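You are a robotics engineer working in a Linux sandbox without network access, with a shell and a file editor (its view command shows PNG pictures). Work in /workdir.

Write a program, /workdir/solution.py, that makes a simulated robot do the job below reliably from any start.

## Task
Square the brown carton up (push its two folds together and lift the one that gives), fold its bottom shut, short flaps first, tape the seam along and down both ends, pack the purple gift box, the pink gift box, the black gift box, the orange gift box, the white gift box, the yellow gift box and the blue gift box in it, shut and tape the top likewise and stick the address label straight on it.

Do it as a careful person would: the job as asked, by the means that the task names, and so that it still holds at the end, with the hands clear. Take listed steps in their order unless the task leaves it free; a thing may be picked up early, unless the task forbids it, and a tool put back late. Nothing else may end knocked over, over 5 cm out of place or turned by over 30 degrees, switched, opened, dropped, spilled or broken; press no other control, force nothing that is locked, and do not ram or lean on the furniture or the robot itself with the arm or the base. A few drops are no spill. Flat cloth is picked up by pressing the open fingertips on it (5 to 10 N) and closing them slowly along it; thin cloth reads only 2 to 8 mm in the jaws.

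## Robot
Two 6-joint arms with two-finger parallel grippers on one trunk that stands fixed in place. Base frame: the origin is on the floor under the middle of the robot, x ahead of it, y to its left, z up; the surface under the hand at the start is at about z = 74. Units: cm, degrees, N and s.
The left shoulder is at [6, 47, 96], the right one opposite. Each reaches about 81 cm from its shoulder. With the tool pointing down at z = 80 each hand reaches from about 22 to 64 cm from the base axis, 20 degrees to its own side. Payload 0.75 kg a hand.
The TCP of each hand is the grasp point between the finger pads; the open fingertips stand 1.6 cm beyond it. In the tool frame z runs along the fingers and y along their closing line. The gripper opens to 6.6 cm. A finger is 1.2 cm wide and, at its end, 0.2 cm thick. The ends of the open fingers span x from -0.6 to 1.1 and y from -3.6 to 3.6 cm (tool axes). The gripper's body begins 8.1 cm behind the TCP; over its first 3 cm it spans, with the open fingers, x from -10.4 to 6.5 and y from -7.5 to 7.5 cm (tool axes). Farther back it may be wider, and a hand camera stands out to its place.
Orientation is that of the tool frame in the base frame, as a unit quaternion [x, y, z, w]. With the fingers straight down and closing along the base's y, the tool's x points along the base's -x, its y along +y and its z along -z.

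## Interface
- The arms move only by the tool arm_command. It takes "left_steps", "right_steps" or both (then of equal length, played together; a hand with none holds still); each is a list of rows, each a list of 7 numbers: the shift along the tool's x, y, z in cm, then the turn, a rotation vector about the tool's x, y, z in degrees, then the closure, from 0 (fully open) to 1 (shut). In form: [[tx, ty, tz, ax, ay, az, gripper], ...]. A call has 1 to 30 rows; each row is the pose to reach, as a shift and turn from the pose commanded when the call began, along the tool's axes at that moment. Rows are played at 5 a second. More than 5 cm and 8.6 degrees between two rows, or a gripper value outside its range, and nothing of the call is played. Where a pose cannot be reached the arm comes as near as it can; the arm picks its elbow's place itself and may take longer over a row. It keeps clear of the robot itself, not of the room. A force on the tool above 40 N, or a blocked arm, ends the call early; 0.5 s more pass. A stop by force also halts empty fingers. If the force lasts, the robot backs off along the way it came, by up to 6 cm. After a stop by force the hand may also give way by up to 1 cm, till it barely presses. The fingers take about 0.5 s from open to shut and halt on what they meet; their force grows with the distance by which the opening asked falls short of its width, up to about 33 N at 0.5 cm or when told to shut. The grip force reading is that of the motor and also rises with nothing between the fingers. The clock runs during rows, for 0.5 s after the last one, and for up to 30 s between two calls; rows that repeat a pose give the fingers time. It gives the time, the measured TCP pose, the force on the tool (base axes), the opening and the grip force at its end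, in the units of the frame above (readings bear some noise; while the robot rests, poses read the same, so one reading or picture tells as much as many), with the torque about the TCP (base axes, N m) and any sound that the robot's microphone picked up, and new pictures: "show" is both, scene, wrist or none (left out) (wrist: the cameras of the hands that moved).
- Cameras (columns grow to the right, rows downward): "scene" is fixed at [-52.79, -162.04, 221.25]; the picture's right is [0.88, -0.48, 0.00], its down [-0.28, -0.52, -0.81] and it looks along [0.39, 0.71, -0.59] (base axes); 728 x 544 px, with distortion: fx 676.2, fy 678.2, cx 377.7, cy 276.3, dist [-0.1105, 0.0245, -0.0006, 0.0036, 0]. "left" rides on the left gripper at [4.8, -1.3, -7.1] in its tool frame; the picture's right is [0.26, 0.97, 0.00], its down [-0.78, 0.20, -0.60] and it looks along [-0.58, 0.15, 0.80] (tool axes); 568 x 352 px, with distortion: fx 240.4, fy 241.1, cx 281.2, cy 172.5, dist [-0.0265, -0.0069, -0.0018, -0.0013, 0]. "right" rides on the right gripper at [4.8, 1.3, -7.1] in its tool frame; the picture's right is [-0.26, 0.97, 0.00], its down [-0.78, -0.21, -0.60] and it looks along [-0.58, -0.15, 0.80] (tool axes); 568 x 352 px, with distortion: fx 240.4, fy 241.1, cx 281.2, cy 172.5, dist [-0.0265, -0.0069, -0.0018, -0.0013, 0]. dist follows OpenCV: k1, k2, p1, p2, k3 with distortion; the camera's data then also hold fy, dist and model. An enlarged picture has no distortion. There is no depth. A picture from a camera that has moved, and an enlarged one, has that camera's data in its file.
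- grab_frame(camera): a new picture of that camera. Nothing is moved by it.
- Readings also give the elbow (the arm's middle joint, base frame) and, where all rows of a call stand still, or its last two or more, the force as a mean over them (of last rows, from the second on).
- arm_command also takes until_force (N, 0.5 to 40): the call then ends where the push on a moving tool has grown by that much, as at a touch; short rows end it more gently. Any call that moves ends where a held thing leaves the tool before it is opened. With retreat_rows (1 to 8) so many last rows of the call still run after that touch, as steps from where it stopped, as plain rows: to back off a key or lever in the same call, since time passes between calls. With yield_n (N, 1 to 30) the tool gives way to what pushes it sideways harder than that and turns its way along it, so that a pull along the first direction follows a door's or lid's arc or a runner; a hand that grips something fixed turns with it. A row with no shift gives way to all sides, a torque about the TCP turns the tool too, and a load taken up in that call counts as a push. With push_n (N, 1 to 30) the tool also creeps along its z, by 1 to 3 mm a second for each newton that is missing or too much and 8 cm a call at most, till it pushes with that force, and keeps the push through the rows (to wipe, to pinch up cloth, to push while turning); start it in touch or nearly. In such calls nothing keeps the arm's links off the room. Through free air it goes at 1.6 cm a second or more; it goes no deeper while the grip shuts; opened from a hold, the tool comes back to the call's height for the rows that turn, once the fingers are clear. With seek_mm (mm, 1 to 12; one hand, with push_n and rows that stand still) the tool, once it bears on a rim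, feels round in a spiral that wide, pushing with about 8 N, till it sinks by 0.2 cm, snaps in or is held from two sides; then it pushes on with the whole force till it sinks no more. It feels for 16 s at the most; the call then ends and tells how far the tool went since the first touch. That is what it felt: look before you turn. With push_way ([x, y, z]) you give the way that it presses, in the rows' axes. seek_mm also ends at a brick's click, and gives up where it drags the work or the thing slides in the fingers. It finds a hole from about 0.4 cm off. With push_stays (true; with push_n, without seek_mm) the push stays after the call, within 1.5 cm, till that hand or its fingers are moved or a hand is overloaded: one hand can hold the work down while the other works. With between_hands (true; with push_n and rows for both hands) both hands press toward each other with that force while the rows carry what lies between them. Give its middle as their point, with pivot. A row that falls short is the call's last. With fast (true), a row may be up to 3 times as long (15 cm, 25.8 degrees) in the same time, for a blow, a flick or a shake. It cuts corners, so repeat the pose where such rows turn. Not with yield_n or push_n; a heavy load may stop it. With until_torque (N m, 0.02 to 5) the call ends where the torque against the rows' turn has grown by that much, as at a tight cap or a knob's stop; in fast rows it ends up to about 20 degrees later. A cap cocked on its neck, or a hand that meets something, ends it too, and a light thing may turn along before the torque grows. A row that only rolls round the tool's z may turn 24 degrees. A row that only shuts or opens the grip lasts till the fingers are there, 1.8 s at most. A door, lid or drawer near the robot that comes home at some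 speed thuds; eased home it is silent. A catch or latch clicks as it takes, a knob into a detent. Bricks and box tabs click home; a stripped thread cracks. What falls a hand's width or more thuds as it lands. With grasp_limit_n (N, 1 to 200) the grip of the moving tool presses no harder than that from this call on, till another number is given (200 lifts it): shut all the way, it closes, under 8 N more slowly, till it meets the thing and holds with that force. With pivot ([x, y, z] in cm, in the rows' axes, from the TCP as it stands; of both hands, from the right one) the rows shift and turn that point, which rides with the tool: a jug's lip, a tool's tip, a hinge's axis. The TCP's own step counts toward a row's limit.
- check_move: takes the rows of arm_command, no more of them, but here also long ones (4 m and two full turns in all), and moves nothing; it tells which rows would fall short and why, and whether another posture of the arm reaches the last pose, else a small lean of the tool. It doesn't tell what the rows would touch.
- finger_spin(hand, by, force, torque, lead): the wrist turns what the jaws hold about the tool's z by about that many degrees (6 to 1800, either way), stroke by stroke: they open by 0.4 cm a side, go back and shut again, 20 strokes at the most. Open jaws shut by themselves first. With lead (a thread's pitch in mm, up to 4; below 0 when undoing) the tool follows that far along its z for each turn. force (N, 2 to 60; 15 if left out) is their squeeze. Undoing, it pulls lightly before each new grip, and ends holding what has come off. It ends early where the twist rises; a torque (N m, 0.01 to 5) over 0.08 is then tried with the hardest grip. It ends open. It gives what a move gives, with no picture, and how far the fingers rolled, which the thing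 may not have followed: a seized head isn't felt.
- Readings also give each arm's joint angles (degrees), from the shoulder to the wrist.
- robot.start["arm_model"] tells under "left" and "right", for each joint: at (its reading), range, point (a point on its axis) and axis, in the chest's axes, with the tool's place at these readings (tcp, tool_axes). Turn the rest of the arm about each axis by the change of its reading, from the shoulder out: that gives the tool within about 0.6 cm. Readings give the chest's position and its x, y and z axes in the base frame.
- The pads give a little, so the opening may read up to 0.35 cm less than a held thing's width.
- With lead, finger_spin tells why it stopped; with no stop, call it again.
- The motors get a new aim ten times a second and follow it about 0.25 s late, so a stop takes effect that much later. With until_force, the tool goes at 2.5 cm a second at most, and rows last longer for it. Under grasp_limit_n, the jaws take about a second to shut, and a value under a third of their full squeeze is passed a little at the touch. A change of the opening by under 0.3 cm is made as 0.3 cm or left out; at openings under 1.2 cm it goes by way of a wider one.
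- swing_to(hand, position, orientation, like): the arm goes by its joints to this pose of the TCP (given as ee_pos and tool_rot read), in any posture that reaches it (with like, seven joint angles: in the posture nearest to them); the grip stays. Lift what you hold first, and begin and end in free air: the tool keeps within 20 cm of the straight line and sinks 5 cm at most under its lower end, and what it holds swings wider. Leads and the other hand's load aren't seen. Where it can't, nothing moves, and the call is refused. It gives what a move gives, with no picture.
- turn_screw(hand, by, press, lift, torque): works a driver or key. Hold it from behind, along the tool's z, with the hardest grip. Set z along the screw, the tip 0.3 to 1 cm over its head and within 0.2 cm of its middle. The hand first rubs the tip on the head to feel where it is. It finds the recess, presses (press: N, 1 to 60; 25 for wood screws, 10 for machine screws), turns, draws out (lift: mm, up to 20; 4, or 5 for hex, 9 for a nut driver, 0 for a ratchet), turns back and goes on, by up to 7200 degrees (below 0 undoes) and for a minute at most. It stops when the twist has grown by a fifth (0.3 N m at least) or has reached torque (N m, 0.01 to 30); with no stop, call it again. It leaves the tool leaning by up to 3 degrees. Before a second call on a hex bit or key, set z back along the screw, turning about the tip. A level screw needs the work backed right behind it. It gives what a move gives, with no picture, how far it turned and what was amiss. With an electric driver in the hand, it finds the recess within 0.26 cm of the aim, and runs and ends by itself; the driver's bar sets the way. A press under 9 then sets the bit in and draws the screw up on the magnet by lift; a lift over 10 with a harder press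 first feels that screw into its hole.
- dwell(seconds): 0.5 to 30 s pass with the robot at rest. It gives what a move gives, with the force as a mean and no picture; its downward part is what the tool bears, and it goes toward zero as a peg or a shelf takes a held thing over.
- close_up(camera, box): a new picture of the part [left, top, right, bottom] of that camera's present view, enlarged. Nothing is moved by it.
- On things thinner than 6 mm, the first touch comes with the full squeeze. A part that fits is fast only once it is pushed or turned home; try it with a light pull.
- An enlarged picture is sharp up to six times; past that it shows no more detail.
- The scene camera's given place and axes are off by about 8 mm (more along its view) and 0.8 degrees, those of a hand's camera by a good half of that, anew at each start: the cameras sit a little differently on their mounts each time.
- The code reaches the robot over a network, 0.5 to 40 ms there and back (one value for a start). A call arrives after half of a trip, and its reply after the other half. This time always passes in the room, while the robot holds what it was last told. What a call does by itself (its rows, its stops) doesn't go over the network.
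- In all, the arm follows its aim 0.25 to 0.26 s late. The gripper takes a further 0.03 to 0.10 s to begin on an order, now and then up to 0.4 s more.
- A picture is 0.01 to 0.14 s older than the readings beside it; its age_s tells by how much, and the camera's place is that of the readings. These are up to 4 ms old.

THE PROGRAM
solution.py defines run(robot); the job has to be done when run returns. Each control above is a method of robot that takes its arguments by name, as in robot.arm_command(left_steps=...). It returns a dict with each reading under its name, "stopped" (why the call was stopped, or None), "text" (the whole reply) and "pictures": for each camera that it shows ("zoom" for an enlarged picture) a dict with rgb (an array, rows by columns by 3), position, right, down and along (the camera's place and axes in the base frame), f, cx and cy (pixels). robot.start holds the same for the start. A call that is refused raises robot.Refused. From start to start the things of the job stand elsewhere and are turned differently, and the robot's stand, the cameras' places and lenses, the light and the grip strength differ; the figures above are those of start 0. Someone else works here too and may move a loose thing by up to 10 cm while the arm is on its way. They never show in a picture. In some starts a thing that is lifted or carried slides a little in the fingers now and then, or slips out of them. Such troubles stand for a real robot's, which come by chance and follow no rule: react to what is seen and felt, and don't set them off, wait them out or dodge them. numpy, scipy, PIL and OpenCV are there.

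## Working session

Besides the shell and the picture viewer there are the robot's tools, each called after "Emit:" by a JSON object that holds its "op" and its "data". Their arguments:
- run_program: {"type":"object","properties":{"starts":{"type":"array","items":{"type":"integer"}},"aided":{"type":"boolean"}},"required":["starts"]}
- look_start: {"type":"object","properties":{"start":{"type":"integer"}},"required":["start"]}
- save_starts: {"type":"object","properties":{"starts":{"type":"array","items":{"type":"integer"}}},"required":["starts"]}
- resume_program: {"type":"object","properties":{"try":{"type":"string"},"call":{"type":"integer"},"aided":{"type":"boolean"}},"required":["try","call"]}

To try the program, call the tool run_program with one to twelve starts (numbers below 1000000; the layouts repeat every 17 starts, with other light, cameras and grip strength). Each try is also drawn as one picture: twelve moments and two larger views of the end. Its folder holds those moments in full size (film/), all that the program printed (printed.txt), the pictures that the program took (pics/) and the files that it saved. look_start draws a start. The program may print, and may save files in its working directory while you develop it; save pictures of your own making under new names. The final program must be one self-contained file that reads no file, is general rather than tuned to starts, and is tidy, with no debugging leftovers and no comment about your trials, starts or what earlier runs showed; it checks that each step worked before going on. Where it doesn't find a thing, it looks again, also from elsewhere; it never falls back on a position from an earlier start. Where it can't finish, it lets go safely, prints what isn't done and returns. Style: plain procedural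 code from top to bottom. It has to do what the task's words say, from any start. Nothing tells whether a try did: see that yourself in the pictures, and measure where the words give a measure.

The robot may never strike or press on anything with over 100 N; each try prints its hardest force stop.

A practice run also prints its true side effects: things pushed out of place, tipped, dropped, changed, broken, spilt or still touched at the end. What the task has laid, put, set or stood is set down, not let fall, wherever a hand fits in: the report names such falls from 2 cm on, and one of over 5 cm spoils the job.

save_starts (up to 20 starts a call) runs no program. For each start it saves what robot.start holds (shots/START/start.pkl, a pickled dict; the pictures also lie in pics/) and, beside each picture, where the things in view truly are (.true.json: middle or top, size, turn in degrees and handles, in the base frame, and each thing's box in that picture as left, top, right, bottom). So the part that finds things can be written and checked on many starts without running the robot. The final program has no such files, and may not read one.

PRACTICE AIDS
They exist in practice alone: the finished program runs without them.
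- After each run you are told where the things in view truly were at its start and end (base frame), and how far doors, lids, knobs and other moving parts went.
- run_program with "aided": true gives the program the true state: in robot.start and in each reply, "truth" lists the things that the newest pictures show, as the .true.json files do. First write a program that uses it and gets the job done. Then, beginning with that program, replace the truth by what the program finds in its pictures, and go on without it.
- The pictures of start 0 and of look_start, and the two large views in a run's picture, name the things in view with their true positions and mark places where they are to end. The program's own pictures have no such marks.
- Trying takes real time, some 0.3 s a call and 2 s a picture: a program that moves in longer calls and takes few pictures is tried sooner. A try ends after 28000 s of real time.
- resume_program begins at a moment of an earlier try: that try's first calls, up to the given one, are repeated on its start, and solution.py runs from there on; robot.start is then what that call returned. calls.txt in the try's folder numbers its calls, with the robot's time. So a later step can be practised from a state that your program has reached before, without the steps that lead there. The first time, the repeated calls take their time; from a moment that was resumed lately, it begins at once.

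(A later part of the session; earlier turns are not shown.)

```bash
cd /workdir && cat src/base.py src/motion.py src/room.py
```

```text
import numpy as np
import cv2
from scipy.optimize import linear_sum_assignment
from scipy.spatial.transform import Rotation

HANDS = ("left", "right")
X, Y, UP = np.eye(3)
TABLE = 74.0
UPPER_ARM, FOREARM, HAND_LENGTH, ELBOW_OFFSET = 30.6, 30.0, 20.0, 11.27
JOINT_LOW = np.array([-175.0, -104.0, 2.0, -175.0, -105.0, -175.0])
JOINT_HIGH = np.array([175.0, 70.0, 178.0, 175.0, 126.0, 175.0])
SIDE = {"left": 1.0, "right": -1.0}
SHOULDER_PLAN = np.array([6.0, 47.0, 96.0])
SHOULDER = {hand: SHOULDER_PLAN * (1, SIDE[hand], 1) for hand in HANDS}


def vec(*values):
    return np.array(values, float)


def unit(v):
    v = np.asarray(v, float)
    return v / np.linalg.norm(v)


def turn(axis, degrees):
    return Rotation.from_rotvec(unit(axis) * np.radians(degrees)).as_matrix()


def pose(position, axes=None):
    T = np.eye(4)
    T[:3, 3] = position
    if axes is not None:
        T[:3, :3] = axes
    return T


def inv(T):
    return pose(-T[:3, :3].T @ T[:3, 3], T[:3, :3].T)


def apply(T, points):
    return np.asarray(points, float) @ T[:3, :3].T + T[:3, 3]


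def rotvec(R):
    return np.degrees(Rotation.from_matrix(R).as_rotvec())


def from_rotvec(v):
    return Rotation.from_rotvec(np.radians(v)).as_matrix()


def tool_axes(along, closing):
    """Tool frame with the fingers along `along`, closing as near to `closing` as can be."""
    z = unit(along)
    y = unit(np.asarray(closing, float) - z * np.dot(closing, z))
    return np.column_stack([np.cross(y, z), y, z])


def heading(degrees):
    return vec(np.cos(np.radians(degrees)), np.sin(np.radians(degrees)), 0.0)


def bearing_of(direction):
    return np.degrees(np.arctan2(direction[1], direction[0]))


def wrap(degrees, period=360.0):
    return (degrees + period / 2) % period - period / 2


def blend(A, B, t):
    return pose(A[:3, 3] + t * (B[:3, 3] - A[:3, 3]),
                A[:3, :3] @ from_rotvec(t * rotvec(A[:3, :3].T @ B[:3, :3])))


def rot_x(d):
    c, s = np.cos(np.radians(d)), np.sin(np.radians(d))
    return np.array([[1, 0, 0], [0, c, -s], [0, s, c]])


def rot_y(d):
    c, s = np.cos(np.radians(d)), np.sin(np.radians(d))
    return np.array([[c, 0, s], [0, 1, 0], [-s, 0, c]])


def rot_z(d):
    c, s = np.cos(np.radians(d)), np.sin(np.radians(d))
    return np.array([[c, -s, 0], [s, c, 0], [0, 0, 1]])


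def arm_frames(hand, q):
    """Elbow, wrist and tool pose for the six joint angles."""
    s = SIDE[hand]
    waist = rot_z(-s * q[0])
    elbow = SHOULDER[hand] + waist @ rot_y(q[1] + ELBOW_OFFSET) @ UP * UPPER_ARM
    fore = waist @ rot_y(q[1] + q[2])
    wrist = elbow + fore @ UP * FOREARM
    axes = fore @ rot_z(-s * q[3]) @ rot_y(q[4]) @ rot_z(-s * q[5])
    return elbow, wrist, pose(wrist + axes[:, 2] * HAND_LENGTH, axes)


def arm_postures(hand, T):
    """Both wrist postures (elbow up) that give this tool pose, each with its margin to the joint limits."""
    s = SIDE[hand]
    w = T[:3, 3] - T[:3, 2] * HAND_LENGTH - SHOULDER[hand]
    reach = np.linalg.norm(w)
    cosine = (reach ** 2 - UPPER_ARM ** 2 - FOREARM ** 2) / (2 * UPPER_ARM * FOREARM)
    if abs(cosine) > 1:
        return []
    bend = np.arccos(cosine)
    upper = np.degrees(np.arctan2(np.hypot(w[0], w[1]), w[2])
                       - np.arctan2(FOREARM * np.sin(bend), UPPER_ARM + FOREARM * cosine))
    q = [-s * np.degrees(np.arctan2(w[1], w[0])), upper - ELBOW_OFFSET, np.degrees(bend) + ELBOW_OFFSET]
    M = (rot_z(-s * q[0]) @ rot_y(q[1] + q[2])).T @ T[:3, :3]
    pitch = np.degrees(np.arccos(np.clip(M[2, 2], -1, 1)))
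    first, last = np.degrees(np.arctan2(M[1, 2], M[0, 2])), np.degrees(np.arctan2(M[2, 1], -M[2, 0]))
    out = []
    for a, b, c in ((first, pitch, last), (wrap(first + 180), -pitch, wrap(last + 180))):
        full = np.array(q + [-s * a, b, -s * c])
        margin = min((full - JOINT_LOW).min(), (JOINT_HIGH - full).min(), np.degrees(bend) - 10)
        out.append((full, margin))
    return out


# ---------------------------------------------------------------- arms

FRICTION = vec(0.12, 0.35, 0.37, 0.12, 0.16, 0.23)
SAG_GAIN = vec(0.0, 0.155, 0.08, 0.8, 0.4, 1.0)
SAG_BIAS = vec(0.0, 0.15, 0.0, 0.0, 0.0, 0.0)
GIVE = vec(1.0, 0.3, 0.45, 3.0, 1.5, 3.0)
TIP = vec(0.25, 0.0, 1.6)
STATE = {}


class Trouble(Exception):
    """A step cannot be done or did not work."""


def joint_lines(hand, q):
    """The six joint axes, a point on each, and the tool pose."""
    elbow, wrist, T = arm_frames(hand, q)
    s = SIDE[hand]
    waist = rot_z(-s * q[0])
    fore = waist @ rot_y(q[1] + q[2])
    axes = np.array([-s * UP, waist[:, 1], waist[:, 1], -s * fore[:, 2],
                     (fore @ rot_z(-s * q[3]))[:, 1], -s * T[:3, 2]])
    return axes, np.array([SHOULDER[hand], SHOULDER[hand], elbow, wrist, wrist, wrist]), T


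def torques(axes, points, place, force):
    return (np.cross((place - points) / 100, force) * axes).sum(1)


def lead(hand, q, slack, press):
    """By how much the joints' aim must lead them, against weight, friction and what the tool presses on."""
    axes, points, T = joint_lines(hand, q)
    weight = np.zeros(6)
    for kg, centre, joints in ((0.8, 0.3 * points[1] + 0.7 * points[2], 2), (0.75, 0.4 * points[2] + 0.6 * points[3], 3),
                               (0.9, apply(T, (-1, 0, -13)), 6)):
        weight[:joints] += torques(axes, points, centre, -9.81 * kg * UP)[:joints]
    sag = SAG_BIAS + SAG_GAIN * weight
    friction = FRICTION + vec(0, 0.53 * abs(sag[1]), 0, 0, 0, 0)
    loads = [load for load in (STATE[hand]["load"], press) if load is not None]
    return friction * slack - sag + GIVE * sum(torques(axes, points, apply(T, p), f) for p, f in loads)


def motor_angles(hand):
    return np.delete(STATE["reply"][hand + "_joint angles"], 2)


def joints(hand):
    return motor_angles(hand) + STATE[hand]["offsets"]


def at(hand):
    return arm_frames(hand, joints(hand))[2]


def motor_pose(hand, q):
    """The pose that the robot has to be given for these joint angles."""
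    return shifted(arm_frames(hand, q - STATE[hand]["offsets"])[2], SHOULDER_PLAN * (1, SIDE[hand], 1) - SHOULDER[hand])


def opening(hand):
    return STATE["reply"][hand + "_grip_width"]


def goal(hand):
    return STATE[hand]["goal"]


def shifted(T, shift):
    return pose(T[:3, 3] + shift, T[:3, :3])


def lag(hand, point=TIP):
    return apply(at(hand), point) - apply(goal(hand), point)


def put(point, place, axes):
    """The tool pose with these axes that brings this point of the tool to that place."""
    return pose(np.asarray(place, float) - axes @ np.asarray(point, float), axes)


def lean(direction, degrees):
    return -UP * np.cos(np.radians(degrees)) + unit(direction) * np.sin(np.radians(degrees))


def posture(hand, T, near):
    """The joint angles for this pose that lie nearest to `near`, and their margin to the limits."""
    postures = arm_postures(hand, T)
    if not postures:
        return near, -99.0
    return min(postures, key=lambda p: np.abs(p[0] - near).sum())


def call(name, **arguments):
    reply = getattr(STATE["robot"], name)(**arguments)
    if "left_ee_pos" in reply:
        STATE["reply"] = reply
    return reply


def begin(robot):
    STATE.update(robot=robot, reply=robot.start, edge=30.0)
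    for hand in HANDS:
        STATE[hand] = dict(offsets=np.zeros(6), grip=0.0, busy=False, load=None, gift=None, held=np.zeros((0, 4)), slack=np.zeros(6))
        STATE[hand].update(q=joints(hand), goal=at(hand), aim=at(hand))


def swing(hand, q):
    """Goes straight by the joints to these angles; it also puts the known aim in step with the robot's."""
    arm = STATE[hand]
    slack = np.clip((q - joints(hand)) / 0.5, -1, 1)
    aimed = q + lead(hand, q, slack, None)
    aim = motor_pose(hand, aimed)
    reply = call("swing_to", hand=hand, position=aim[:3, 3].tolist(), like=np.insert(aimed - arm["offsets"], 2, 0.0).tolist(),
                 orientation=Rotation.from_matrix(aim[:3, :3]).as_quat().tolist())
    arm.update(goal=arm_frames(hand, q)[2], q=q, slack=slack, aim=aim)
    return not reply["stopped"]


def halt(stopped):
    """A stop changes the robot's aim for both hands: the stopped ones stay where they are, and the other takes up its goal again."""
    STATE["stop"] = STATE["reply"]["stopped"] or "out of reach"
    print("stopped:", STATE["stop"])
    for hand in HANDS:
        STATE[hand]["halted"] = at(hand)
        swing(hand, joints(hand) if hand in stopped else STATE[hand]["q"])
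    return False


def steps_needed(starts, ends, cm, degrees):
    steps = [inv(A) @ B for A, B in zip(starts, ends)]
    longest = max(max(np.linalg.norm(s[:3, 3]) / cm, np.linalg.norm(rotvec(s[:3, :3])) / degrees) for s in steps)
    return max(1, int(np.ceil(longest - 1e-6)))


def within_reach(hand, T):
    """This pose, drawn up to 4 cm toward the shoulder if the arm is too short for it."""
    wrist = apply(T, -HAND_LENGTH * UP) - SHOULDER[hand]
    return shifted(T, -unit(wrist) * np.clip(np.linalg.norm(wrist) - (UPPER_ARM + FOREARM - 0.6), 0, 4))


def next_row(hand, last, T, press):
    T = within_reach(hand, T)
    q, margin = posture(hand, T, last["q"])
    if margin < -3:
        raise Trouble("the %s hand cannot reach %s" % (hand, T[:3, 3].round()))
    slack = np.clip(last["slack"] + (q - last["q"]) / 0.15, -1, 1)
    return dict(goal=T, q=q, slack=slack, aim=motor_pose(hand, q + lead(hand, q, slack, press)))


def plan_rows(ways, cm, degrees, press):
    """Cuts the hands' ways into short rows that are played together."""
    rows = [{hand: STATE[hand] for hand in ways}]
    for k in range(max(len(way) for way in ways.values())):
        starts = {hand: rows[-1][hand]["goal"] for hand in ways}
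        ends = {hand: way[min(k, len(way) - 1)] for hand, way in ways.items()}
        count = steps_needed(starts.values(), ends.values(), cm, degrees)
        for i in range(count):
            last, row = rows[-1], {}
            for hand in ways:
                pressing = press[hand][k] if isinstance(press.get(hand), list) else press.get(hand)
                row[hand] = next_row(hand, last[hand], blend(starts[hand], ends[hand], (i + 1) / count), pressing)
            parts = steps_needed([last[hand]["aim"] for hand in ways], [row[hand]["aim"] for hand in ways], 4.8, 8.3)
            rows += [{hand: dict(row[hand], aim=blend(last[hand]["aim"], row[hand]["aim"], (j + 1) / parts)) for hand in ways}
                     for j in range(parts)]
    return rows[1:]


def move(left=None, right=None, cm=3.0, degrees=6.5, press=None, hold=0, **options):
    """Takes the hands through poses in straight lines. `press` gives, by hand, a point of the tool and its force."""
    ways = {hand: way if isinstance(way, list) else [way] for hand, way in zip(HANDS, (left, right)) if way is not None}
    rows = plan_rows(ways, cm, degrees, press or {})
    rows += rows[-1:] * hold
    for first in range(0, len(rows), 30):
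        part, steps = rows[first:first + 30], {}
        for hand in ways:
            relative = [inv(STATE[hand]["aim"]) @ row[hand]["aim"] for row in part]
            steps[hand + "_steps"] = [[*T[:3, 3].tolist(), *rotvec(T[:3, :3]).tolist(), STATE[hand]["grip"]] for T in relative]
        reply = call("arm_command", **steps, **options)
        for hand in ways:
            STATE[hand].update(part[-1][hand])
        if reply["stopped"] or "out of reach" in reply["text"]:
            return halt(ways)
    return True


def land(hand, T):
    """Lowers the hand slowly to this pose, or till it touches."""
    move(**{hand: T}, cm=0.25, until_force=15)


def fingers(hand, closure, rows=3, **options):
    STATE[hand]["grip"] = closure
    call("arm_command", **{hand + "_steps": [[0, 0, 0, 0, 0, 0, closure]] * rows}, **options)


def follow(hand, way):
    """For each posture that the way can begin in: the joint angles all along it, and their least margin to the limits."""
    for q, margin in arm_postures(hand, way[0]):
        postures = [q]
        for A, B in zip(way, way[1:]):
            count = steps_needed([A], [B], 3.0, 6.0) if margin > -5 else 0
            for i in range(count):
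                q, room = posture(hand, blend(A, B, (i + 1) / count), postures[-1])
                margin = min(margin, room, 40 - np.abs(q - postures[-1]).max())
                postures.append(q)
        yield postures, margin


# ---------------------------------------------------------------- keeping clear

ROOM = {}
BERTH = 3.0


def prism(T, outline, low, high):
    """A convex solid: the corners of its lower and upper face, anticlockwise. Over eight corners a face, it counts as round."""
    outline = np.asarray(outline, float)
    return np.array([apply(T, np.column_stack([outline, np.full(len(outline), z)])) for z in (low, high)])


def block(T, low, high):
    return prism(T, [(low[0], low[1]), (high[0], low[1]), (high[0], high[1]), (low[0], high[1])], low[2], high[2])


def drum(T, centre, radius, low, high, corners=32):
    angles = np.linspace(0, 2 * np.pi, corners, endpoint=False)
    return prism(T, np.column_stack([np.cos(angles), np.sin(angles)]) * radius + centre[:2], low, high)


def stand_solids(margin=0.0):
    return [block(np.eye(4), (-24, -61, 77), (17.6 + margin, 61, 83.8 + margin)), block(np.eye(4), (-24, -7, 70), (-8, 7, 165))]


def furnish():
    """The robot's stand, the table and the walls, as blocks that the arms keep out of."""
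    here = np.eye(4)
    ROOM.update(table=[block(here, (10, -120, 60), (100, 90, TABLE))],
                room=[block(here, (85, -120, 60), (100, 90, 200)), block(here, (-40, 64, 60), (100, 90, 200))],
                neighbour=[block(here, (20, -120, 60), (100, -66, 92)), block(here, (55, -120, 60), (100, -62, 112))],
                stand=stand_solids(1.5))


def hand_balls(hand):
    """Balls that cover the hand, in the tool's frame: a centre and a radius each."""
    half = opening(hand) / 2
    fingers_ = [(0.25 + edge * (0.25 + 0.18 * back), side * (half + 0.1 + 0.17 * back), 1.6 - back, 0.3 + 0.19 * back)
                for side in (1, -1) for edge in (1, -1) for back in (0.25, 1.2, 2.3, 3.6, 5.0, 6.6)]
    rail = [(0, y, -8.8, 2.4) for y in (-5.6, -2.8, 0, 2.8, 5.6)]
    return np.array(fingers_ + rail + [(4.8, -1.3 * SIDE[hand], -8.2, 2.5), (-8.5, 0, -12, 3.4), (-4.5, 0, -12.3, 3),
                                       (0, 0, -13, 3.8), (0, 0, -19, 4)])


def balls_along(first, last, count, radius):
    return np.column_stack([np.linspace(first, last, count), np.full(count, radius)])


def arm_balls(hand, q):
    """Balls that cover the hand, what it holds and the arm, in the base frame; the last five are the arm's foot."""
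    elbow, wrist, T = arm_frames(hand, q)
    balls = np.vstack([hand_balls(hand), STATE[hand]["held"]])
    knee = SHOULDER[hand] + rot_z(-SIDE[hand] * q[0]) @ rot_y(q[1]) @ UP * 30
    return np.vstack([np.column_stack([apply(T, balls[:, :3]), balls[:, 3]]), balls_along(wrist, elbow, 7, 4.5)[1:],
                      balls_along(knee, SHOULDER[hand], 7, 4.0)[:6], balls_along(SHOULDER[hand], SHOULDER[hand] - 8 * UP, 2, 8.5)])


def other(hand):
    return HANDS[hand == "left"]


def ruler(blocks):
    """A function that tells the gaps between each of these blocks and some balls."""
    blocks = np.array(blocks)
    edges = np.stack([blocks[:, 0, 1], blocks[:, 0, 3], blocks[:, 1, 0]], 1) - blocks[:, :1, 0]
    centres, sizes = blocks.mean((1, 2)), np.linalg.norm(edges, axis=2)
    axes = (edges / sizes[..., None]).transpose(0, 2, 1)

    def gaps(balls):
        beyond = np.abs((balls[:, :3] - centres[:, None]) @ axes) - sizes[:, None] / 2
        return np.linalg.norm(beyond.clip(0), axis=2) + beyond.max(2).clip(max=0) - balls[:, 3]

    return gaps


def blocks_but(ignore):
    return [solid for name, solids in ROOM.items() if name not in ignore for solid in solids]


def gauge(hand, ignore=()):
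    """A function that tells, for joint angles, the gap between this arm and each block, and last the other arm or its own foot."""
    outside, beside = ruler(blocks_but(ignore)), arm_balls(hand, joints(hand))[-2:]
    if other(hand) not in ignore:
        beside = np.vstack([beside, arm_balls(other(hand), joints(other(hand))) + (0, 0, 0, 1)])

    def gaps(q):
        balls = arm_balls(hand, q)[:-5]
        apart = np.linalg.norm(balls[:, None, :3] - beside[:, :3], axis=2) - balls[:, 3:] - beside[:, 3]
        return np.append(outside(balls).min(1), apart.min())

    return gaps


def sweep(a, b):
    """About how far the hand goes between two postures, in cm."""
    return np.abs(b - a) @ vec(0.9, 0.9, 0.7, 0.35, 0.35, 0.2)


def lever(hand, q):
    """How far out from the line between the finger pads the hand's load hangs."""
    axes, load = arm_frames(hand, q)[2][:3, :3], STATE[hand]["load"]
    return 0.0 if load is None else abs(np.cross(axes @ load[0], UP) @ axes[:, 1])


def stops_between(hand, first, last, count):
    """Postures scattered about the way between two others, those that make the shortest detour first."""
    chance = np.random.default_rng(count)
    stops, ends = [], [arm_frames(hand, q)[2] for q in (first, last)]
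    for t, wide in zip(chance.uniform(-0.2, 1.2, count).clip(0, 1), chance.uniform(0.2, 1.3, count)):
        between, T = first + t * (last - first), shifted(blend(*ends, t), wide * (12 * UP + 10 * chance.normal(size=3)))
        stops += [between + wide * chance.normal(size=6) * (25, 30, 30, 30, 30, 25), posture(hand, T, between)[0]]
    stops = [q for q in stops if (q > JOINT_LOW + 12).all() and (q < JOINT_HIGH - 4).all() and abs(q[4]) > 10 and 25 < q[2] < 150]
    return sorted(stops, key=lambda q: sweep(first, q) + sweep(q, last))


def route(hand, first, last):
    """Postures by which the arm gets from one to the other without touching anything or letting a load swing in the fingers.
    Chains of stops grow from both ends till two of them meet."""
    room = gauge(hand)
    gaps = lambda q: np.append(room(q), BERTH + 5 - lever(hand, q))
    free = lambda a, b: all((gaps(q) >= need).all() for q in np.linspace(a, b, 3 + int(sweep(a, b) / 2.5)))
    for berth, count in ((BERTH, 700), (1.5, 2000)):
        need, trees = np.minimum(berth, np.minimum(gaps(first), gaps(last)) - 0.3), ([[first]], [[last]])
        if free(first, last):
            return [last]
        for stop in (q for q in stops_between(hand, first, last, count) if (gaps(q) >= need + berth / 3).all()):
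            nearest = [tree[:1] + sorted(tree[1:], key=lambda chain: sweep(chain[-1], stop) + 8 * len(chain))[:5] for tree in trees]
            ahead, behind = (next((chain + [stop] for chain in chains if free(chain[-1], stop)), None) for chains in nearest)
            if ahead and behind:
                return ahead[1:] + behind[-2::-1]
            for tree, chain in zip(trees, (ahead, behind)):
                tree += [chain] if chain else []
    raise Trouble("the %s arm has no free way" % hand)


def glide(hand, first, last):
    """Swings between two postures; in parts where the tool would stray far from the straight line, or the robot finds no way."""
    postures = np.linspace(first, last, 13)
    path = np.array([arm_frames(hand, q)[2][:3, 3] for q in postures])
    stray = np.linalg.norm(path - np.linspace(path[0], path[-1], 13), axis=1).max()
    if stray < 14 and path[:, 2].min() > path[[0, -1], 2].min() - 3:
        try:
            return swing(hand, last) or halt([hand])
        except STATE["robot"].Refused:
            if sweep(first, last) < 15:
                return move(**{hand: [arm_frames(hand, q)[2] for q in postures[3::3]]})
    middle = next((postures[k] for k in (6, 5, 7, 4, 8) if abs(postures[k, 4]) > 10), postures[6])
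    return glide(hand, first, middle) and glide(hand, middle, last)


def travel(hand, q):
    """Takes the arm through free air to these joint angles. If it meets something, it rises and plans its way anew."""
    for attempt in range(3):
        stops = [joints(hand)] + route(hand, joints(hand), q)
        if all(glide(hand, first, last) for first, last in zip(stops, stops[1:])):
            return
        if "force" in STATE["stop"] or "blocked" in STATE["stop"]:
            if attempt or posture(hand, shifted(at(hand), 5 * UP), joints(hand))[1] < 0:
                break
            move(**{hand: shifted(at(hand), 5 * UP)}, cm=1.0)
    raise Trouble("the %s arm met something on its way" % hand)


def rate(hand, ways, ignore=(), reach=12.0, gap=1.5):
    """Of these ways, the first that the arm can follow with room to spare, else the best one: its merit (1 at best,
    below 0 if it cannot be followed), its number, the way itself and the posture that it begins in."""
    gaps, best = gauge(hand, ignore), (-9.0, None, None, None)
    for number, way in enumerate(ways):
        for postures, margin in follow(hand, way):
            if margin > -2.8 and margin / reach > best[0]:
                merit = min(margin / reach, min(gaps(q).min() for q in postures) / gap, 1.0)
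                best = max(best, (merit - sweep(joints(hand), postures[0]) / 5000, number, way, postures[0]), key=lambda item: item[0])
        if best[0] > 0.93:
            break
    return best


def choose(hand, ways, ignore=(), reach=12.0, gap=1.5):
    merit, _, way, q = rate(hand, ways, ignore, reach, gap)
    if merit < -0.3:
        raise Trouble("the %s hand cannot get there" % hand)
    return way, q


def set_out(hand, ways, ignore=(), reach=12.0, gap=1.5):
    """Chooses one of the ways and takes the arm to its first pose."""
    way, q = choose(hand, ways, ignore, reach, gap)
    travel(hand, q)
    return way


def set_out_both(ways, ignore=(), reach=12.0, gap=1.5):
    """Chooses a way for each hand, so that the two can be played together, and takes the arms to their first poses."""
    rated = [sorted((rate(hand, [way], (*ignore, other(hand)), reach, gap) for way in ways[hand]), key=lambda item: -round(item[0], 1))[:8]
             for hand in HANDS]
    bodies = [[np.array([arm_balls(hand, posture(hand, T, item[3])[0]) for T in item[2]]) for item in items if item[0] > -0.3]
              for hand, items in zip(HANDS, rated)]
    best = -0.3, None
    for left, a in zip(rated[0], bodies[0]):
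        for right, b in zip(rated[1], bodies[1]):
            apart = np.linalg.norm(a[:, :, None, :3] - b[:, None, :, :3], axis=3) - a[:, :, None, 3] - b[:, None, :, 3]
            merit = min(left[0], right[0], apart.min() / 1.5)
            best = (merit, (left, right)) if merit > best[0] + 0.08 else best
    if best[1] is None:
        raise Trouble("the hands cannot get there together")
    for hand, item in zip(HANDS, best[1]):
        travel(hand, item[3])
    return [item[2] for item in best[1]]


def facing(hand, place, along, roll=0.0):
    """Tool axes with the fingers this way and the camera toward the shoulder, then rolled."""
    outward = unit((np.asarray(place) - SHOULDER[hand]) * (1, 1, 0))
    return tool_axes(along, np.cross(UP, outward)) @ rot_z(roll)
```

```bash
cd /workdir && cat src/vision.py src/shapes.py
```

```text
# ---------------------------------------------------------------- pictures and solids

MOUNT = {}


def view_of(picture, hand=None):
    """A picture with its camera, and how far off the arms are in each part of it."""
    view = dict(rgb=picture["rgb"], tone=np.sqrt(cv2.GaussianBlur(picture["rgb"].astype(np.float32), (0, 0), 0.7)), hand=hand,
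                given=pose(picture["position"], np.column_stack([picture["right"], picture["down"], picture["along"]])),
                focal=vec(picture["f"], picture.get("fy", picture["f"])), centre=vec(picture["cx"], picture["cy"]),
                dist=np.asarray(picture.get("dist", np.zeros(5)), float), motors=hand and motor_angles(hand))
    view["eye"] = eye_of(view)
    balls = np.vstack([arm_balls(side, joints(side)) for side in HANDS])
    centres, grid = balls[:, :3] - view["eye"][:3, 3], np.indices(view["rgb"][::4, ::4].shape[:2])[::-1]
    ranges = np.linalg.norm(centres, axis=1)
    ahead = rays(view, grid.reshape(2, -1).T * 4 + 1.5) @ centres.T
    hit = (ahead > 0) & (ranges ** 2 - ahead ** 2 < balls[:, 3] ** 2) & (ranges > balls[:, 3] + 2.5)
    view["arms"] = np.where(hit, ahead, 999).min(1).reshape(grid.shape[1:])
    return view


def eye_of(view):
    """Where the camera of this view truly was, as far as is known."""
    hand = view["hand"]
    if hand is None:
        return MOUNT["scene"] @ view["given"]
    return arm_frames(hand, view["motors"] + STATE[hand]["offsets"])[2] @ MOUNT[hand]


def mount_cameras():
    MOUNT["scene"] = np.eye(4)
    for hand in HANDS:
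        s = SIDE[hand]
        MOUNT[hand] = pose((4.8, -1.3 * s, -7.1), tool_axes((-0.576, 0.153 * s, 0.803), (-0.776, 0.205 * s, -0.596)))


def project(view, points):
    local = apply(inv(view["eye"]), np.atleast_2d(points))
    x, y = np.clip(local[:, :2] / np.maximum(local[:, 2:], 0.1), -1.7, 1.7).T
    k1, k2, p1, p2, k3 = view["dist"]
    r2 = x * x + y * y
    gain = 1 + r2 * (k1 + r2 * (k2 + r2 * k3))
    bent = np.column_stack([x * gain + 2 * p1 * x * y + p2 * (r2 + 2 * x * x), y * gain + p1 * (r2 + 2 * y * y) + 2 * p2 * x * y])
    return bent * view["focal"] + view["centre"]


def rays(view, pixels):
    matrix = np.array([[view["focal"][0], 0, view["centre"][0]], [0, view["focal"][1], view["centre"][1]], [0, 0, 1]])
    flat = cv2.undistortPoints(np.asarray(pixels, float).reshape(-1, 1, 2), matrix, view["dist"])[:, 0]
    lines = np.column_stack([flat, np.ones(len(flat))]) @ view["eye"][:3, :3].T
    return lines / np.linalg.norm(lines, axis=1)[:, None]


def sight(view, points):
    """The pixels of these points, and which of them lie in the picture and clear of the arms."""
    pixels, offsets = project(view, points), np.atleast_2d(points) - view["eye"][:3, 3]
    size = vec(*view["rgb"].shape[1::-1])
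    inside = (pixels > 3).all(1) & (pixels < size - 4).all(1) & (offsets @ view["eye"][:3, 2] > 1)
    pixels = pixels * inside[:, None]
    return pixels, inside & (np.linalg.norm(offsets, axis=1) < view["arms"][pixels[:, 1].astype(int) // 4, pixels[:, 0].astype(int) // 4])


def sample(image, pixels):
    grid = pixels.reshape(-1, pixels.shape[-2], 2).astype(np.float32)
    values = cv2.remap(image, grid[..., 0], grid[..., 1], cv2.INTER_LINEAR, borderMode=cv2.BORDER_REPLICATE)
    return values.reshape(pixels.shape[:-1] + image.shape[2:])


def faces_of(solid):
    """Outward normals and offsets: the sides, then the lower and the upper face."""
    low, high = solid
    cap = np.cross(low[1] - low[0], low[2] - low[1])
    normals = np.vstack([np.cross(np.roll(low, -1, 0) - low, high - low), -cap, cap])
    normals /= np.linalg.norm(normals, axis=1)[:, None]
    return normals, (normals * np.vstack([low, low[0], high[0]])).sum(1)


def hidden(points, eye, solids, skin=0.06):
    """Which points lie behind these solids."""
    out = np.zeros(len(points), bool)
    for solid in solids:
        normals, offsets = faces_of(solid)
        start, rate = normals @ eye - offsets + skin, (points - eye) @ normals.T
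        cross = -start / np.where(np.abs(rate) < 1e-9, 1e-9, rate)
        enter = np.where(rate < 0, cross, 0).max(1)
        out |= np.maximum(enter, 0) < np.where(rate >= 0, cross, 1).min(1).clip(max=1)
    return out


def edge_marks(solids, view, spacing, others=()):
    """Marks along the edges that show: the two corners (counted through all solids) that each lies between, and how far along."""
    eye, marks, first = view["eye"][:3, 3], [], 0
    for solid in solids:
        normals, offsets = faces_of(solid)
        seen, k = normals @ eye > offsets, solid.shape[1]
        for i in range(k):
            j = (i + 1) % k
            for a, b, shows in ((i, j, seen[i] or seen[k]), (k + i, k + j, seen[i] or seen[k + 1]),
                                (j, k + j, seen[i] != seen[j] if k > 8 else seen[i] or seen[j])):
                if shows:
                    marks.append((first + a, first + b))
        first += 2 * k
    corners, pairs = corners_of(solids), np.array(marks)
    lengths = np.linalg.norm(project(view, corners[pairs[:, 0]]) - project(view, corners[pairs[:, 1]]), axis=1)
    counts = np.clip(np.round(lengths / spacing), lengths > spacing / 4, 40).astype(int)
    pairs, shares = np.repeat(pairs, counts, 0), np.concatenate([(np.arange(n) + 0.5) / max(n, 1) for n in counts])
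    points = marked(corners, (pairs, shares))
    keep = ~hidden(points, eye, list(solids) + list(others))
    return pairs[keep], shares[keep]


def corners_of(solids):
    return np.concatenate([solid.reshape(-1, 3) for solid in solids])


def marked(corners, marks, further=0.0):
    pairs, shares = marks
    return corners[pairs[:, 0]] + (shares[:, None] + further) * (corners[pairs[:, 1]] - corners[pairs[:, 0]])


def edge_profiles(view, corners, marks, reach):
    """For each mark its pixel, the edge's normal there, and the colour contrast at steps along that normal."""
    pixels = project(view, marked(corners, marks))
    along = project(view, marked(corners, marks, 0.01)) - pixels
    along /= np.maximum(np.linalg.norm(along, axis=1), 1e-9)[:, None]
    normals, steps = along[:, ::-1] * (1, -1), np.arange(-reach - 1, reach + 1.01, 0.5)
    lines = pixels[:, None] + normals[:, None] * steps[None, :, None]
    tones = sum(sample(view["tone"], lines + along[:, None] * k) for k in (-1.5, 0, 1.5)) / 3
    return pixels, normals, steps[1:-1], np.linalg.norm(tones[:, 2:] - tones[:, :-2], axis=2)


def match_edges(view, corners, marks, reach):
    """For each mark the nearest strong edge in the picture: a pixel on it, its normal and how much it counts."""
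    pixels, normals, steps, contrast = edge_profiles(view, corners, marks, reach)
    peaks = (contrast[:, 1:-1] >= contrast[:, 2:]) & (contrast[:, 1:-1] >= contrast[:, :-2])
    merit = peaks * np.sqrt(contrast[:, 1:-1]) * np.exp(-0.7 * (steps[1:-1] / reach) ** 2)
    best, rows = merit.argmax(1) + 1, np.arange(len(pixels))
    before, peak, after = (contrast[rows, best + k] for k in (-1, 0, 1))
    shift = steps[best] + np.clip(0.25 * (before - after) / np.minimum(before - 2 * peak + after, -1e-6), -0.5, 0.5)
    return pixels + normals * shift[:, None], normals, np.clip((peak - 0.12) / 0.4, 0, 1) * (merit.max(1) > 0)


def improve(misses, x, start, spread, trust, widths):
    """One robust step of least squares from x, with `start` and `spread` as what is known beforehand.
    Returns the new numbers, their standard errors and the misses that are left."""
    miss = misses(x)
    slopes = np.column_stack([(misses(x + 0.01 * step) - miss) / 0.01 for step in np.diag(spread)])
    change = np.zeros(len(x))
    for width in widths:
        weights = trust / (1 + ((miss + slopes @ change) / width) ** 2) ** 2 / 4
        stiffness = slopes.T @ (slopes * weights[:, None]) + np.eye(len(x))
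        change = -np.linalg.solve(stiffness, slopes.T @ (weights * miss) + (x - start) / spread)
    return x + change * spread, np.sqrt(np.diag(np.linalg.inv(stiffness))) * spread, miss + slopes @ change


def fit_edges(views, model, start, spread, reaches=(8, 5, 3, 2), spacing=7, others=(), ties=list):
    """Moves the numbers of a model till its edges lie on those in the views. `model` gives the solids, and may move the
    views' cameras; `ties` gives further misses. Returns the numbers, their standard errors and the share of the marks that found an edge."""
    x, spread = np.array(start, float), np.asarray(spread, float)
    eyes = [view["eye"] for view in views]
    for reach in reaches:
        solids, found = model(x), []
        corners = corners_of(solids)
        for view, eye in zip(views, eyes):
            placed = dict(view, eye=eye)
            marks = edge_marks(solids, placed, spacing, others)
            seen = sight(placed, marked(corners, marks))[1]
            if seen.any():
                marks = marks[0][seen], marks[1][seen]
                found.append((view, marks, *match_edges(placed, corners, marks, reach)))
        if not found:
            return x, spread, 0.0

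        def misses(numbers):
            moved = corners_of(model(numbers))
            return np.concatenate([((project(view, marked(moved, marks)) - pixels) * normals).sum(1)
                                   for view, marks, pixels, normals, _ in found] + [ties()])

        trust = np.concatenate([item[4] for item in found] + [np.ones(len(ties()))])
        widths = np.geomspace(max(reach, 3 * np.median(np.abs(misses(x)))), max(0.7, reach / 5), 7)
        x, errors, left = improve(misses, x, start, spread, trust, widths)
        model(x)
        eyes = [view["eye"] for view in views]
    return x, errors, np.mean((np.abs(left) < 1.2) & (trust > 0.3))


def edge_maps(tone, slack):
    """How strong an edge there is within `slack` pixels, from 0 to 255, for each of eight directions across it."""
    dx, dy = (cv2.Sobel(cv2.GaussianBlur(tone, (0, 0), 0.6), -1, *order) / 8 for order in ((1, 0), (0, 1)))
    xx, xy, yy = (np.einsum("ijk,ijk->ij", a, b) for a, b in ((dx, dx), (dx, dy), (dy, dy)))
    across = [np.sqrt(np.abs(xx * c * c + 2 * xy * c * s + yy * s * s))
              for c, s, _ in (heading(22.5 * k).tolist() for k in range(8))]
    clear = (np.maximum(across[k] - 1.5 * across[k - 4] - 0.03, 0) for k in range(8))
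    kernel = cv2.getStructuringElement(cv2.MORPH_ELLIPSE, (2 * slack + 1,) * 2)
    return np.array([cv2.GaussianBlur(cv2.dilate((255 * c / (c + 0.15)).astype(np.uint8), kernel), (0, 0), 0.5 * slack + 0.3) for c in clear])


def sectors_of(along):
    return np.round(np.arctan2(along[:, 0], -along[:, 1]) / np.pi * 8).astype(int) % 8


def scale_at(view, point):
    """Pixels to a centimetre at this point."""
    return view["focal"][0] / max(5.0, (point - view["eye"][:3, 3]) @ view["eye"][:3, 2])


def edge_scores(view, maps, solids, moves, spacing, others):
    """For each of these shifts of the solids, the summed strength of the picture's edges at theirs; and the number of marks."""
    corners = corners_of(solids)
    marks = edge_marks(solids, view, spacing, others)
    points = marked(corners, marks)
    sectors = sectors_of(project(view, marked(corners, marks, 0.01)) - project(view, points))
    pixels, seen = sight(view, (points + moves[:, None]).reshape(-1, 3))
    columns, rows = np.round(pixels).astype(int).T
    strengths = maps[np.tile(sectors, len(moves)), rows, columns] / 255
    return ((strengths - 0.2) * seen).reshape(len(moves), -1).sum(1), len(points)


def disc(reach, step):
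    line = np.arange(-np.floor(reach / step), np.floor(reach / step) + 1) * step
    return np.array([(x, y, 0) for x in line for y in line if np.hypot(x, y) <= reach])


def search(views, model, guesses, reach, step=0.4, others=()):
    """Tries each guess at the model's numbers, shifted over the table within reach. Gives the best numbers and their score."""
    moves, shapes, sums, counts = disc(reach, step), [model(*guess) for guess in guesses], 0.0, 1.0
    for view in views:
        pixels = step * scale_at(view, shapes[0][0][1, 0])
        maps = edge_maps(view["tone"], int(round(pixels / 2)))
        scores = [edge_scores(view, maps, solids, moves, max(5.0, 2 * pixels), others) for solids in shapes]
        sums, counts = sums + np.array([score for score, _ in scores]), counts + np.array([[count] for _, count in scores])
    k, m = np.unravel_index(np.argmax(sums / counts), sums.shape)
    return vec(*(guesses[k][:2] + moves[m, :2]), *guesses[k][2:]), (sums / counts)[k, m]


def varied(numbers, index, changes):
    return [numbers + change * np.eye(len(numbers))[index] for change in changes]


def nudge(numbers):
    """The pose of a shift and a rotation vector."""
    return pose(numbers[:3], from_rotvec(numbers[3:6]))


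def flat_pose(x, y, yaw, z=TABLE):
    return pose((x, y, z), rot_z(yaw))


# ---------------------------------------------------------------- the things

GIFT = vec(5.0, 5.0, 3.8)
ROLLER, ROLL, HANDLE = vec(14.15, -5.1, 0.0), vec(3.67, 0.92, 0.0), vec(-8.9, -1.72, 0.0)


def gift_pose(x, y, yaw, tipped=False, rise=0.0):
    """The middle of a gift box's underside; a tipped box lies on its side, with its top toward -y."""
    return flat_pose(x, y, yaw, TABLE + rise) @ (pose((0, GIFT[2] / 2, GIFT[1] / 2), rot_x(90)) if tipped else np.eye(4))


def gift_at(B):
    return [block(B, GIFT * (-0.5, -0.5, 0), GIFT * (0.5, 0.5, 1))]


def gift_solids(*place):
    return gift_at(gift_pose(*place))


def flat_solids(x, y, yaw):
    """The flat carton about the middle of the long wall that it lies on: x toward its right fold."""
    T = flat_pose(x, y, yaw)
    return [block(T, (5.25, -13.65, 1.0), (29.1, 13.65, 1.37)),
            block(T @ pose((-12, 0, 0.55), rot_y(-2)), (-0.1, -13.3, -0.17), (16.75, 13.3, 0.17))]


def gun_solids(T):
    """The tape gun about its middle: x from the handle to the roller, z along the roll's axis, away from the side plate."""
    angles = np.radians(np.arange(16) // 4 * 90 + np.tile((10, 35, 55, 80), 4))
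    ring = np.column_stack([np.cos(angles), np.sin(angles)])
    handle = prism(T @ pose(HANDLE, np.roll(np.eye(3), 1, 0)), 0.7 * ring + np.sign(ring) * (0.45, 0.9), -6.35, 6.35)
    plate = prism(T, [(-3.8, -3.1), (9.6, -4.55), (9.6, -1.5), (3.7, 2.6), (-3.8, 2.25)], -2.9, -2.65)
    return [handle, drum(T, ROLL, 5.4, -2.4, 2.4), drum(T, ROLL, 3.78, 2.3, 2.42), drum(T, ROLLER, 1.2, -2.6, 2.6, 16), plate]


def gun_pose(x, y, yaw, pitch=0.0, roll=0.0, rise=0.0):
    """The middle of the tape gun. It belongs on its side plate; the last three numbers tell how it lies after a fall."""
    return flat_pose(x, y, yaw, TABLE + 2.9 + rise) @ pose((0, 0, 0), rot_y(pitch) @ rot_x(roll))


def lying_gun_solids(*place):
    return gun_solids(gun_pose(*place))


def feeder_solids(x, y, yaw):
    """The feeder, and the label that it offers toward its -y."""
    T = flat_pose(x, y, yaw)
    return [block(T, (-5.9, -5.0, 0), (5.9, 5.8, 7.3)), block(T, (-3.8, -8.3, 7.48), (3.8, 3.1, 7.5))]


def easel_solids(x, y, yaw):
    return [block(flat_pose(x, y, yaw) @ pose((0, 0, 0), rot_y(28.5)), (0, -21.1, 0), (0.3, 21.1, 30.3))]
```

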